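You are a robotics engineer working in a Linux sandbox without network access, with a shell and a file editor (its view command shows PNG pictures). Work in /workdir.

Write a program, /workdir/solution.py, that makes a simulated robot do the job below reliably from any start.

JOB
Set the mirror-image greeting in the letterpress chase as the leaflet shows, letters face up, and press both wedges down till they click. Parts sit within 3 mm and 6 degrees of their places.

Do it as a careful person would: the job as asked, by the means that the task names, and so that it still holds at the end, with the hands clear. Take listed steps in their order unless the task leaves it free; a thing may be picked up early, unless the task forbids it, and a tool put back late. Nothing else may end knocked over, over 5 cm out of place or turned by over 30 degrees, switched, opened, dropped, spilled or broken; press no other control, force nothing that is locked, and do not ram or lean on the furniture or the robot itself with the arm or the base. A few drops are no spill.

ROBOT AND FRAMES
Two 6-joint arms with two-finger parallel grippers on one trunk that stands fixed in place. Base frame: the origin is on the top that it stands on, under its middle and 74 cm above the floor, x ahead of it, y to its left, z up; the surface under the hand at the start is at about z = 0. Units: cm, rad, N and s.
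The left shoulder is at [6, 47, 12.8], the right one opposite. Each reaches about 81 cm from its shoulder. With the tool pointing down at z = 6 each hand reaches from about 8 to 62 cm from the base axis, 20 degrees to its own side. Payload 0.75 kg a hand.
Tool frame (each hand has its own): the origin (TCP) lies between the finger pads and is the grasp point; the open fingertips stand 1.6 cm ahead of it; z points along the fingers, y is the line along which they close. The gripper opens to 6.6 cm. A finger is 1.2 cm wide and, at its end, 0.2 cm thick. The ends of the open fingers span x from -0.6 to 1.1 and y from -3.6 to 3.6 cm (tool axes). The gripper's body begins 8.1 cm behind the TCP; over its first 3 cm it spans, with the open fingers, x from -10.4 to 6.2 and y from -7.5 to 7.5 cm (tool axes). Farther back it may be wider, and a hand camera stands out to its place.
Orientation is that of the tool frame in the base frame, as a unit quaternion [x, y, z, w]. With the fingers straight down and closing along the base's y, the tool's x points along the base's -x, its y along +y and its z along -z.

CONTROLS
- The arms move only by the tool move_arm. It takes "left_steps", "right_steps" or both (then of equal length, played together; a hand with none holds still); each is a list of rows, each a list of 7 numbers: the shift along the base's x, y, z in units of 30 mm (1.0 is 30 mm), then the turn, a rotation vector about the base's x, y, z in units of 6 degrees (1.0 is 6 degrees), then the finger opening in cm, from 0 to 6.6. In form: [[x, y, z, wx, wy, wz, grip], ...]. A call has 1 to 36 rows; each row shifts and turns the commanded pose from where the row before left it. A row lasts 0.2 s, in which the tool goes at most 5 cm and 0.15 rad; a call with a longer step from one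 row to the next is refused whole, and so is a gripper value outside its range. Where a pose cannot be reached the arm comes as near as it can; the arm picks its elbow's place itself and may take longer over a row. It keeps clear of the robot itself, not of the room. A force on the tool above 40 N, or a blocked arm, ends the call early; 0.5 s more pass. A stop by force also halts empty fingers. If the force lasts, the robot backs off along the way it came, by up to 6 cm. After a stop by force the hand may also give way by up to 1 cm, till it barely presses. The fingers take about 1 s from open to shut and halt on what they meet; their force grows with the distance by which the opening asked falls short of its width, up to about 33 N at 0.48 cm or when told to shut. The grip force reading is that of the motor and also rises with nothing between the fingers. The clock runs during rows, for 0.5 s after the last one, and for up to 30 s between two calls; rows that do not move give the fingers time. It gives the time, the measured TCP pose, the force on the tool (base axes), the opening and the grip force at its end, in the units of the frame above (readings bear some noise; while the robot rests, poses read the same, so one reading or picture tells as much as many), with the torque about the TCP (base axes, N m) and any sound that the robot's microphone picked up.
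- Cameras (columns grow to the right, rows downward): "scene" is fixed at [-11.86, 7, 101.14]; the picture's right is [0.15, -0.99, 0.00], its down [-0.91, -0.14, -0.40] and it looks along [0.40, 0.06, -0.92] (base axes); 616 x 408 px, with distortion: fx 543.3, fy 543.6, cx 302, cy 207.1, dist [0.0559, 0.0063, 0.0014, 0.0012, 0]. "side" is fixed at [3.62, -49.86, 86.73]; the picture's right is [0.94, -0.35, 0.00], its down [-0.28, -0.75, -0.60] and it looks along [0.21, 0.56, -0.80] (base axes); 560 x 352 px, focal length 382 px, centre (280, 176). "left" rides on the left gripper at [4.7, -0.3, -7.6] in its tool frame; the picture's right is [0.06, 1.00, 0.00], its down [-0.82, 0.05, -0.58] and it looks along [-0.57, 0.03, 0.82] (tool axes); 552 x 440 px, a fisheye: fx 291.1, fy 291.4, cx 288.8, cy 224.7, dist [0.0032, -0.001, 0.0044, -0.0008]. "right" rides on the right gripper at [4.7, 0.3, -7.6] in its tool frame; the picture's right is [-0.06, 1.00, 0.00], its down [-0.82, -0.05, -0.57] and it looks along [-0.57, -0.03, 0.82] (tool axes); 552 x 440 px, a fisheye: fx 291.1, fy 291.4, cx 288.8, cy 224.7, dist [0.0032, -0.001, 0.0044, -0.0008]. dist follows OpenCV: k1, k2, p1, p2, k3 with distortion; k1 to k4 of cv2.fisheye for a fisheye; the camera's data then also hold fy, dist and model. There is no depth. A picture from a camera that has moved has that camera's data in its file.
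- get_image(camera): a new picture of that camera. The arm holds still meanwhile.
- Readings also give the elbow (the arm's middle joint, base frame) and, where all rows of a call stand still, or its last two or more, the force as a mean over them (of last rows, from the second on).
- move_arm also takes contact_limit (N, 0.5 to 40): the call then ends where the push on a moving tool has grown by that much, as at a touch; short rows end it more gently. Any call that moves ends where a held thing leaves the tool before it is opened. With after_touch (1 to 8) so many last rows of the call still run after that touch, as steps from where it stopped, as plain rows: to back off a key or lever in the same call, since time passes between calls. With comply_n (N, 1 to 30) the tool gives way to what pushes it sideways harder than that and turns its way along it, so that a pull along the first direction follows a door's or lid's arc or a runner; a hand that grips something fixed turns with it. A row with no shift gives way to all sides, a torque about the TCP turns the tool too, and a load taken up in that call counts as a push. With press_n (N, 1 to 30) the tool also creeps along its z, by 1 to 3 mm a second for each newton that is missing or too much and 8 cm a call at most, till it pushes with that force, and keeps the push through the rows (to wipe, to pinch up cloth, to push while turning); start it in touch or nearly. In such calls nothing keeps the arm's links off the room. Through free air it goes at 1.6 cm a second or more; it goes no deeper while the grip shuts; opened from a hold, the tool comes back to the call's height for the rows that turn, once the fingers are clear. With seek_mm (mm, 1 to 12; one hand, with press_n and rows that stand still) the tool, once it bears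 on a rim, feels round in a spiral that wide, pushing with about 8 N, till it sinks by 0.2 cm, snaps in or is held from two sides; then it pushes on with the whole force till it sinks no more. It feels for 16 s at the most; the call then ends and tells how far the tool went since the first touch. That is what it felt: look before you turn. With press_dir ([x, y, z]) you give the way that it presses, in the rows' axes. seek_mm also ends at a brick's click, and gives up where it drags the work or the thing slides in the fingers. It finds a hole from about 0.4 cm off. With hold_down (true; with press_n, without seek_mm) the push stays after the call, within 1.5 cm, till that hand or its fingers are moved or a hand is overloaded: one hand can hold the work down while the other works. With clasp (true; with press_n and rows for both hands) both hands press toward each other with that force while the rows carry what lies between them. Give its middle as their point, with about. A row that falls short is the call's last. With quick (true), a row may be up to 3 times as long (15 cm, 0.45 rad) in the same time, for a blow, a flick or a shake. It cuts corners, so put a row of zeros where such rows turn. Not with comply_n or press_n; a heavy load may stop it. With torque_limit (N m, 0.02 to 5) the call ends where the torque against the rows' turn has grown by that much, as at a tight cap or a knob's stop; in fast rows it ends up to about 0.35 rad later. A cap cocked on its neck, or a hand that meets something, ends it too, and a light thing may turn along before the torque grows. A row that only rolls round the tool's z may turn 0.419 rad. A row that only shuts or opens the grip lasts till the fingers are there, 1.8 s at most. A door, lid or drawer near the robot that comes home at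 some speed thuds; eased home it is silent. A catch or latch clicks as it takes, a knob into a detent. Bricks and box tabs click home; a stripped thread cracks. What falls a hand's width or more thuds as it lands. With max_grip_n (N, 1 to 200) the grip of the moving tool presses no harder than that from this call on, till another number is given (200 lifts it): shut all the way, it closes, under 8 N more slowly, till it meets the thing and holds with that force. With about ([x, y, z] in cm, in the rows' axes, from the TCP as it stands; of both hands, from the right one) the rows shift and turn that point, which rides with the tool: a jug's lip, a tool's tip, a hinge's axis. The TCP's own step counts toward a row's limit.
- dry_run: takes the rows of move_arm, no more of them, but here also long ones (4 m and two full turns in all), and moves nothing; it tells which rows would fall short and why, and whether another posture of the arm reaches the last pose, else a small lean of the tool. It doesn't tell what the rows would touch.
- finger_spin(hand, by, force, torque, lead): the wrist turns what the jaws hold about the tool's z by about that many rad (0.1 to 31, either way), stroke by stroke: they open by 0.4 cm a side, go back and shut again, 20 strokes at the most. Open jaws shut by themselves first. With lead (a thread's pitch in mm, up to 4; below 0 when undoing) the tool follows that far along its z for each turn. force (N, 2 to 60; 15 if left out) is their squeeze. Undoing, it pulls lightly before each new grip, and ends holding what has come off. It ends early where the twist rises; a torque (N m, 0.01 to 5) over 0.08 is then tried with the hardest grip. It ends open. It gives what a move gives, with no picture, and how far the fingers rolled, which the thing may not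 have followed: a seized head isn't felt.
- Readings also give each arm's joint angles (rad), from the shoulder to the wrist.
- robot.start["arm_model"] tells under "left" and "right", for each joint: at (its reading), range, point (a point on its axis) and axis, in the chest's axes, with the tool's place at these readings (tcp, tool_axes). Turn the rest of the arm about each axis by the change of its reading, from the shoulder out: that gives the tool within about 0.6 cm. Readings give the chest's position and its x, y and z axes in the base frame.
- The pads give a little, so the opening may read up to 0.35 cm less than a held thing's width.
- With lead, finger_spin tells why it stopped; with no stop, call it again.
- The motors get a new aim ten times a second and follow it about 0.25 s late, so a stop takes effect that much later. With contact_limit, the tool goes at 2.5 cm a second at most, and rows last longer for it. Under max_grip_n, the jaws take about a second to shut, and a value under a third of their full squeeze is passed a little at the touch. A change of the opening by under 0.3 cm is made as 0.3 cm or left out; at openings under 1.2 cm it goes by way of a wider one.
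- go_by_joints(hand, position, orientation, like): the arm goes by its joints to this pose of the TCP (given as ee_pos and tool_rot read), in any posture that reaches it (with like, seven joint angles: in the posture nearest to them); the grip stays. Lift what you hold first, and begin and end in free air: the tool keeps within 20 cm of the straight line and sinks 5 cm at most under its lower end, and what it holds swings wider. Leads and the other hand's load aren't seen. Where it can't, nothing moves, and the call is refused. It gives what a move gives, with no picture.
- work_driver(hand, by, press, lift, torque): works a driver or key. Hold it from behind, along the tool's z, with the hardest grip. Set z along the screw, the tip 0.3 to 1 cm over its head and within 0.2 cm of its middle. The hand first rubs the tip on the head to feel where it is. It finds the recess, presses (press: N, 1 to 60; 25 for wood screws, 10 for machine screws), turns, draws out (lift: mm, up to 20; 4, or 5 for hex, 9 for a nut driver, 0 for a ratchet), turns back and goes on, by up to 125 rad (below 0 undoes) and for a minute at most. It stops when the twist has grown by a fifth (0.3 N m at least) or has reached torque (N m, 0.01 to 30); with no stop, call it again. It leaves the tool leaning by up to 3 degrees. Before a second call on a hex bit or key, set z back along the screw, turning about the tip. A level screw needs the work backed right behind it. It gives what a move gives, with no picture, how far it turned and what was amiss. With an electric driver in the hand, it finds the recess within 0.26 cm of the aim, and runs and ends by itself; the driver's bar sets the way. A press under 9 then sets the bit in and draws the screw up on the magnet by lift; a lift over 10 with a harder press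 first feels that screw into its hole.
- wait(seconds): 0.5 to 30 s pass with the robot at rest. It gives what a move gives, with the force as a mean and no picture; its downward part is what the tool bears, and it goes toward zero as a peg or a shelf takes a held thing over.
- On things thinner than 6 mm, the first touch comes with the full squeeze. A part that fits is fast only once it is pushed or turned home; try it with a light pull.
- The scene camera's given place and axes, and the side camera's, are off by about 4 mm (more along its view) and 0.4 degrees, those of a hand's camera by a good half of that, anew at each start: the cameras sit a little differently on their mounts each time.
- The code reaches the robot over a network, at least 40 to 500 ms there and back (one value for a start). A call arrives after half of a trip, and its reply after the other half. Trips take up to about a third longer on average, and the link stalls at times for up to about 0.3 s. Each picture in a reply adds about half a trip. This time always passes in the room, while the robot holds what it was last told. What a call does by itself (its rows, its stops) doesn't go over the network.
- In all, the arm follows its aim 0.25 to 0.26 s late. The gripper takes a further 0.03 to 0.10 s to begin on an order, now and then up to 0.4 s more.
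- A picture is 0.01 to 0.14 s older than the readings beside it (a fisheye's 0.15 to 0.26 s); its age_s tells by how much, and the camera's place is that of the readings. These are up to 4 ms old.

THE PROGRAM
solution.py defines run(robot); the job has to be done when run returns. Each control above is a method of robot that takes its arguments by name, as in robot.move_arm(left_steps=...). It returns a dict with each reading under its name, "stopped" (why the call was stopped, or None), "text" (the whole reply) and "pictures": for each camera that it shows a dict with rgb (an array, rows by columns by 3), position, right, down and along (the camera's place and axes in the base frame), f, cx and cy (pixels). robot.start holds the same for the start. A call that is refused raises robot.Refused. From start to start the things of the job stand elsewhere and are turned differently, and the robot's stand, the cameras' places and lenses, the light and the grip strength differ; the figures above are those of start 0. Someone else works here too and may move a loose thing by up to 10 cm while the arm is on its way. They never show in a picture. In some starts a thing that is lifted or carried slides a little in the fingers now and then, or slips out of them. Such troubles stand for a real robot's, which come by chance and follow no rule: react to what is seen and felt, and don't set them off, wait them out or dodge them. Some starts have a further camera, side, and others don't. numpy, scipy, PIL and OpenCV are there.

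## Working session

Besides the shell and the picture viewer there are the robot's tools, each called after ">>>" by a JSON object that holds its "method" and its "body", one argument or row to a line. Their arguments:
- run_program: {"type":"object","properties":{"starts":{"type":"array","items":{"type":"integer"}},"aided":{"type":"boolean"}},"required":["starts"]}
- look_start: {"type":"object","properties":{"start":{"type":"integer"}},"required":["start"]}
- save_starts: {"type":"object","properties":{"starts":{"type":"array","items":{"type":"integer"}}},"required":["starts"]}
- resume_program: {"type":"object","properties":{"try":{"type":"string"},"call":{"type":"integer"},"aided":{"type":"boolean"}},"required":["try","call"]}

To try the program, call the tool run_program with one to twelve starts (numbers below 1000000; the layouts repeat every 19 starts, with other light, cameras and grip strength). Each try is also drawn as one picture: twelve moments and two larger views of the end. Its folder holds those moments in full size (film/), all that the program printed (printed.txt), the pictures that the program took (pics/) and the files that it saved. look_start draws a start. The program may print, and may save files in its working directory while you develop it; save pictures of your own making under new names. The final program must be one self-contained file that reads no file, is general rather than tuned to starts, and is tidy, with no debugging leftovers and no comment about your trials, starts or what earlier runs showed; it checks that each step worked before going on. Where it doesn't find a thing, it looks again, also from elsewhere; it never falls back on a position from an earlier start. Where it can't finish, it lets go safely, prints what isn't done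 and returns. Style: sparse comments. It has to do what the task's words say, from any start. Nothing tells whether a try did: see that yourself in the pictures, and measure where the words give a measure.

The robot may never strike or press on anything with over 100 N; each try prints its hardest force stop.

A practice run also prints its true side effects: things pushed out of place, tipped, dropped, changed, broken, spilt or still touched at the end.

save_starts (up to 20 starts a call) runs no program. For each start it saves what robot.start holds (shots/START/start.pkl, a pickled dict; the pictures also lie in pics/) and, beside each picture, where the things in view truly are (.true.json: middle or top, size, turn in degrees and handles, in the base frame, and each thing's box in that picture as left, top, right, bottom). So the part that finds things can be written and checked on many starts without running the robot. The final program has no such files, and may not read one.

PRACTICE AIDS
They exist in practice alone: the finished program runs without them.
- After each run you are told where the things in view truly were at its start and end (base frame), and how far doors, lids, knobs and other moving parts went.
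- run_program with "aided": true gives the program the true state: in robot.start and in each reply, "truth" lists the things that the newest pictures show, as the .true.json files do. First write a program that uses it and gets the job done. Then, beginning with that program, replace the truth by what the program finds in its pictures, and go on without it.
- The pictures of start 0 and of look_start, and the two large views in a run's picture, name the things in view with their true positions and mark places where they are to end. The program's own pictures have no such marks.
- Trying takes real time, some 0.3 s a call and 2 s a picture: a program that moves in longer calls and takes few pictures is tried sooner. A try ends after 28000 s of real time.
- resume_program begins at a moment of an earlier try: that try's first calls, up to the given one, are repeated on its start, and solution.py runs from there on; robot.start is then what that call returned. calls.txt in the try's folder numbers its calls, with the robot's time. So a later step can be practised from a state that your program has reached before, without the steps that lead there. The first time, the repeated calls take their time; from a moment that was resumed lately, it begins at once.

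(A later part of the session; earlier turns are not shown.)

View /workdir/tmp/a.png

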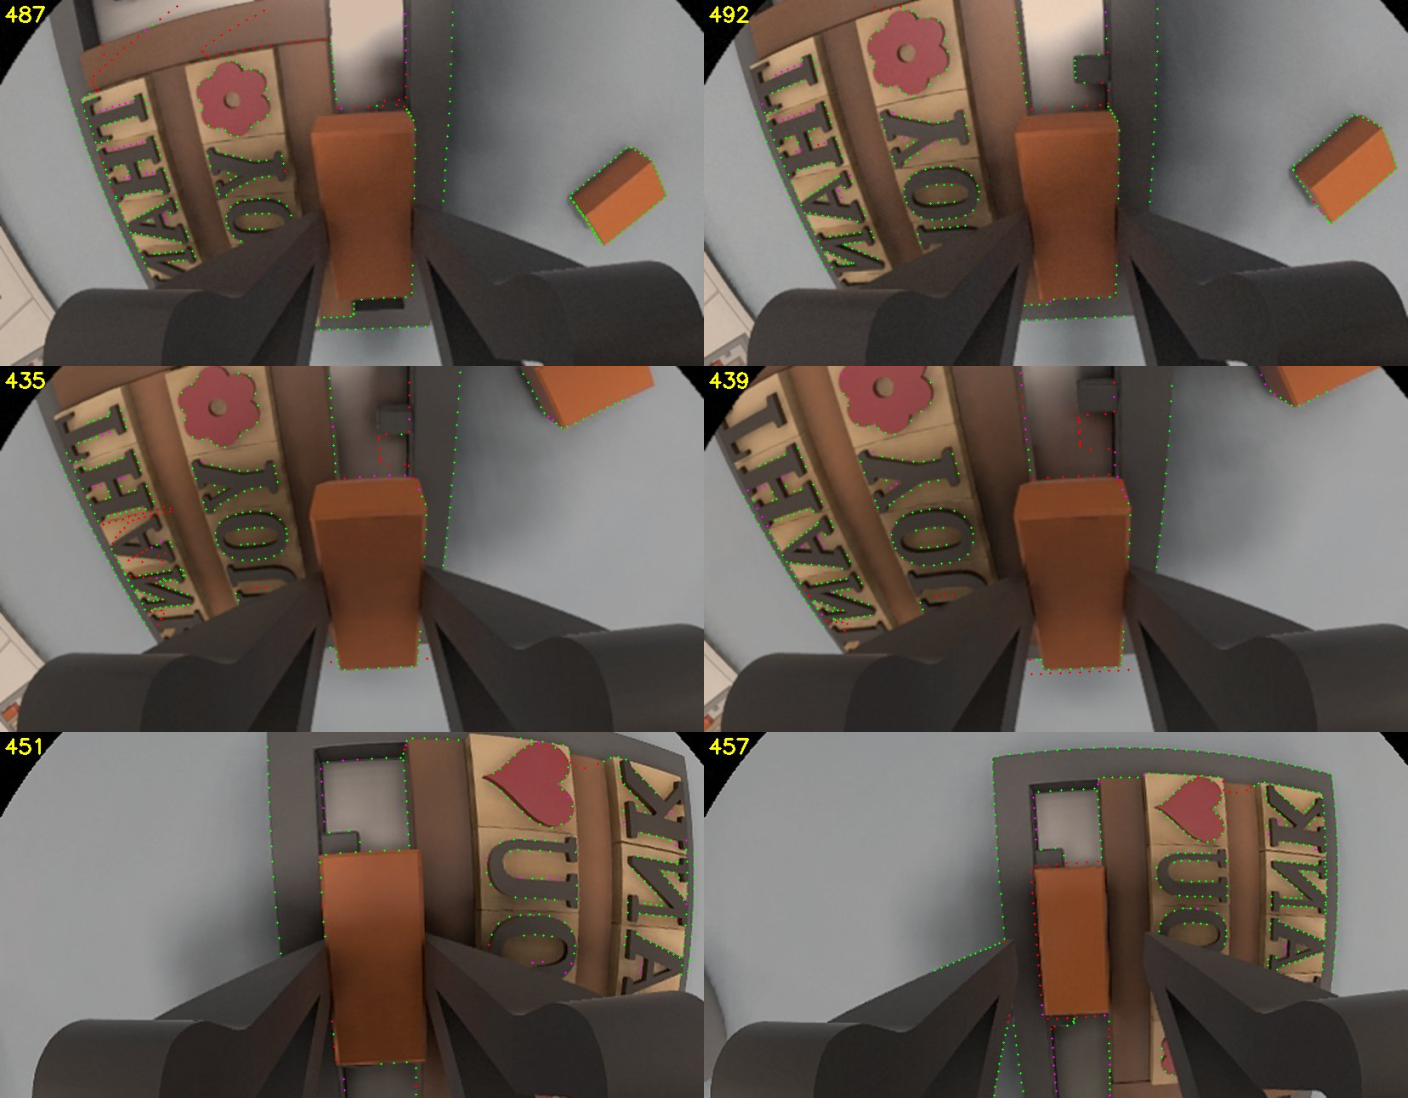

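```bash
cd /workdir && for s in 0 4 12 17; do echo == $s; grep -h 'LOST\|says\|PUT_DOWN' runs/009_start$s/log.txt | grep -v 'heard: snap' | cut -c1-150; grep -c ' look ' runs/009_start$s/log.txt;  grep -h 'PICK' runs/009_start$s/log.txt | awk '{printf "%s:%s%s ", $2, substr($4,1,1),$5}'; echo; done; sed -n '/INSERT.* b1/,/PICK/p' runs/009_start12/log.txt | cut -c1-190
```

```text
== 0
  #18 look l ch:238/0.92 w2:15/0.47 +H LOST w2
  #33 look r ch:56/0.91 w1:12/0.25 +b2 LOST w1
#104 t152 PUT_DOWN left A (12.0 6.0 0.0)
  #187 look l ch:47/1.00 A:28/0.61 T:32/0.88 fl:13/0.38 b2:40/0.55 b3:40/0.55 LOST fl T est(0.61 -0.33 0.37) y0.0 t0.6 true(0.69 -0.38 0.30) y0 t0 tip
  #189 look l ch:49/0.96 T:30/0.83 b3:44/0.39 LOST b3 T est(-0.01 -0.00 0.14) y-0.2 t0.2 true(0.06 -0.03 0.10) y0 t1 tip-in-part(0.14 -0.00 1.37) lean
  #258 look l ch:148/0.82 he:50/0.66 Y:12/0.33 b2:52/0.62 LOST Y he est(0.55 -0.30 0.41) y0.0 t0.2 true(0.67 -0.35 0.30) y0 t2 tip-in-part(0.10 0.01 1
   #326 dry_run says: left hand would fall short: row 11 (row 11: the arm is stretched; short by 3.6 cm and 1.134 rad; another posture of the arm reac
  #341 look l ch:86/0.99 Y:39/0.64 b2:39/0.23 LOST b2 Y est(0.27 -0.25 4.75) y0.1 t0.8 true(0.36 -0.28 4.70) y1 t0 tip-in-part(-0.02 -0.00 1.27) lean2
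200
t69:lK t100:lN t139:lA t165:lA t193:lH t227:lT t266:rb1 t325:lhe t361:lU t396:lO t434:lY t475:rfl t526:rb2 t572:rb3 t621:rw1 t656:rw2 
== 4
  #57 look l ch:169/0.76 K:59/0.56 Y:19/0.53 b2:82/0.63 LOST Y K est(0.49 -0.35 0.18) y0.1 t0.6 true(0.39 -0.33 0.10) y1 t2 tip-in-part(0.03 0.00 1.36
  #119 look r ch:204/0.88 A:48/0.94 b3:35/0.51 LOST b3 A est(0.11 -0.02 0.00) y0.3 t0.0 true(0.01 -0.03 0.00) y1 t0
  #156 look l T:63/0.79 Y:17/0.47 LOST Y tip-in-part(0.07 -0.00 1.33) lean7.8
190
t65:lK t96:lN t129:rA t166:lH t203:lT t240:rb1 t281:lhe t309:lU t347:rO t382:lY t412:lfl t443:rb2 t494:rb3 t554:rw1 t582:rw2 
== 12
  #180 look r ch:43/0.98 H:50/0.44 T:50/0.56 Y:14/0.43 b1:59/0.93 LOST Y b1 est(0.32 -1.13 0.17) y-0.0 t0.2 true(0.50 -1.14 0.20) y0 t0 tip-in-part(0.
  #195 look r ch:41/0.95 A:31/0.65 H:50/0.46 T:31/0.58 Y:16/0.12 b1:16/0.38 LOST Y b1 est(0.03 -1.07 0.00) y0.2 t0.0 true(0.11 -0.09 0.00) y0 t0
  #204 look l ch:21/0.81 he:58/0.00 LOST he
  #224 look l ch:139/0.84 he:47/0.62 O:23/0.48 b3:54/0.46 LOST O he est(0.40 -0.32 0.50) y0.0 t0.4 true(0.47 -0.25 0.40) y0 t2 tip-in-part(-0.07 0.01 
  #254 look l ch:74/0.97 U:42/0.93 Y:13/0.54 b1:16/0.50 LOST Y U est(0.11 0.02 0.48) y-0.0 t0.3 true(0.02 -0.06 0.40) y0 t2 tip-in-part(-0.01 -0.02 1.
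#296 t433 PUT_DOWN left Y (45.0 24.0 0.0)
198
t62:lK t93:lN t129:lA t168:lH t205:lT t250:rb1 t309:lhe t314:lhe t346:lU t382:lO t420:lY t447:lY t485:lfl t523:rb2 t580:rb3 t643:rw1 t683:rw2 
== 17
  #217 look l ch:77/0.92 he:48/0.90 U:15/0.40 LOST U he est(0.42 -0.37 2.68) y0.3 t0.3 true(0.35 -0.41 2.50) y0 t2 tip-in-part(-0.07 0.01 1.34) lean2.
  #259 look l O:68/0.00 LOST O
191
t66:lK t94:lN t128:lA t154:lH t183:lT t227:rb1 t285:lhe t319:lU t354:lO t364:lO t397:lY t428:lfl t469:rb2 t521:rb3 t571:rw1 t611:rw2 
#171 t267 INSERT right b1 (-2.1 2.1 0.8)
  #172 go r (33.5 2.1 6.5) miss(-0.22 -0.36 -0.08) (-0.0 0.3 0.2) w1.48 F(11 19 -1)
  #173 look r ch:90/0.98 b1:59/0.98 b1 est(0.20 -1.51 4.77) y0.3 t0.4 true(0.36 -1.52 4.80) y0 t0 tip-in-part(0.05 0.00 0.82) lean16.0
  #174 go r (33.5 2.2 4.3) miss(0.09 0.17 0.35) (0.2 -0.3 -0.2) w1.48 F(1 2 4)
  #175 go r (33.5 2.2 4.3) miss(0.04 0.06 -0.07) (-0.1 -0.2 0.1) w1.48 F(-9 -13 -1)
  #176 look r ch:75/0.99 A:38/0.61 Y:31/0.65 b1:59/0.88 b1 est(0.38 -1.03 2.65) y0.1 t0.2 true(0.51 -1.04 2.70) y0 t0 tip-in-part(0.04 0.00 0.82) lean16.0
  #177 look r ch:75/0.99 A:38/0.61 b1:59/0.88 b1 est(0.39 -1.02 2.65) y0.1 t0.1 true(0.51 -1.04 2.70) y0 t0 tip-in-part(0.03 0.00 0.81) lean15.9
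  #178 go r (33.5 2.2 1.8) miss(0.08 0.12 0.27) (0.2 -0.4 -0.1) w1.48 F(1 1 4)
  #179 go r (33.5 2.2 1.8) miss(-0.01 -0.04 -0.01) (0.1 -0.0 -0.1) w1.48 F(-8 -14 -0)
  #180 look r ch:43/0.98 H:50/0.44 T:50/0.56 Y:14/0.43 b1:59/0.93 LOST Y b1 est(0.32 -1.13 0.17) y-0.0 t0.2 true(0.50 -1.14 0.20) y0 t0 tip-in-part(0.03 0.00 0.80) lean15.9
  #181 go r (33.5 2.8 1.8) miss(0.15 0.05 -0.04) (-0.0 0.1 -0.0) w1.48 F(-9 -16 -0)
  #182 look r ch:38/0.97 A:23/0.30 H:50/0.44 T:39/0.56 b1:54/0.91 b1 est(-0.10 -1.05 0.13) y-0.0 t0.1 true(0.01 -1.08 0.20) y0 t0 tip-in-part(0.02 0.00 0.79) lean16.0
#183 t282 RELEASE right
  #184 grip 2.2 -> 2.17 f0
  #185 go r (33.4 2.7 6.5) miss(-0.00 -0.10 -0.37) (-0.4 0.3 0.4) w2.17 F(1 3 -7)
  #186 look r ch:98/0.98 b1:68/1.00 +Y b1 est(0.03 -1.05 0.00) y0.1 t0.0 true(0.01 -1.08 0.00) y0 t0
#186 t286 SHOVE b1 (0.0 1.0 0.0)
  #187 go r (32.0 2.5 5.5) miss(0.02 -0.07 -0.12) (0.0 -0.1 -0.1) w0.00 F(10 18 -2)
  #188 look r ch:83/0.82 b1:48/0.79 b1 est(0.03 -1.06 0.00) y0.2 t0.0 true(0.01 -1.08 0.00) y0 t0
  #189 go r (31.9 2.5 3.6) miss(0.00 0.08 0.32) (0.4 -0.4 -0.0) w0.00 F(2 2 4)
  #190 go r (31.9 2.5 3.6) miss(-0.04 0.04 0.17) (0.3 -0.1 -0.2) w0.00 F(-8 -13 -2)
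  #191 look r ch:72/0.82 H:51/0.51 T:38/0.45 b1:41/0.66 b1 est(0.03 -1.07 0.00) y0.2 t0.0 true(0.01 -1.08 0.00) y0 t0
  #192 go r (31.9 2.5 1.7) miss(0.10 0.08 0.03) (0.0 0.1 -0.1) w0.00 F(0 1 4)
  #193 go r (31.9 2.5 1.7) miss(0.09 0.04 -0.02) (0.0 0.0 -0.1) w0.00 F(-2 -4 -1)
  #194 go r (33.6 2.7 1.7) miss(-0.27 -0.14 0.14) (0.2 0.0 -0.1) w0.00 F(-9 -13 0)
  #195 look r ch:41/0.95 A:31/0.65 H:50/0.46 T:31/0.58 Y:16/0.12 b1:16/0.38 LOST Y b1 est(0.03 -1.07 0.00) y0.2 t0.0 true(0.11 -0.09 0.00) y0 t0
  #196 go r (33.6 2.7 1.7) miss(-0.26 -0.12 0.13) (0.1 0.1 0.1) w0.00 F(5 10 -2)
  #197 look r ch:41/0.95 A:32/0.59 H:50/0.46 T:30/0.57 b1:19/0.84 b1 est(-0.78 0.12 0.00) y0.0 t0.0 true(0.01 -0.08 0.00) y0 t0
  #198 go r (33.2 3.0 5.8) miss(-0.07 -0.03 -0.46) (-0.1 -0.1 0.1) w0.00 F(1 1 -7)
  #199 look r ch:89/0.93 b1:23/0.96 +Y b1 est(-0.77 0.10 0.00) y0.1 t0.0 true(0.01 -0.08 0.00) y0 t0
#199 t303 FIND 1
  plans [(1.1, 'l', 'in'), (1.3, 'l', 'in'), (1.3, 'l', 'in')]
#199 t303 PARK right
  #200 go r (33.1 3.2 6.5) miss(-0.07 0.05 -0.12) (-0.1 0.1 0.0) w0.00 F(1 2 -7)
  #201 go r (23.0 -33.0 25.0) miss(0.21 -0.25 0.72) (0.7 -1.1 0.2) w6.60 F(3 4 -2)
#202 t309 PICK left he (0.4 0.0 2.9)lean0 yaw-0
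```

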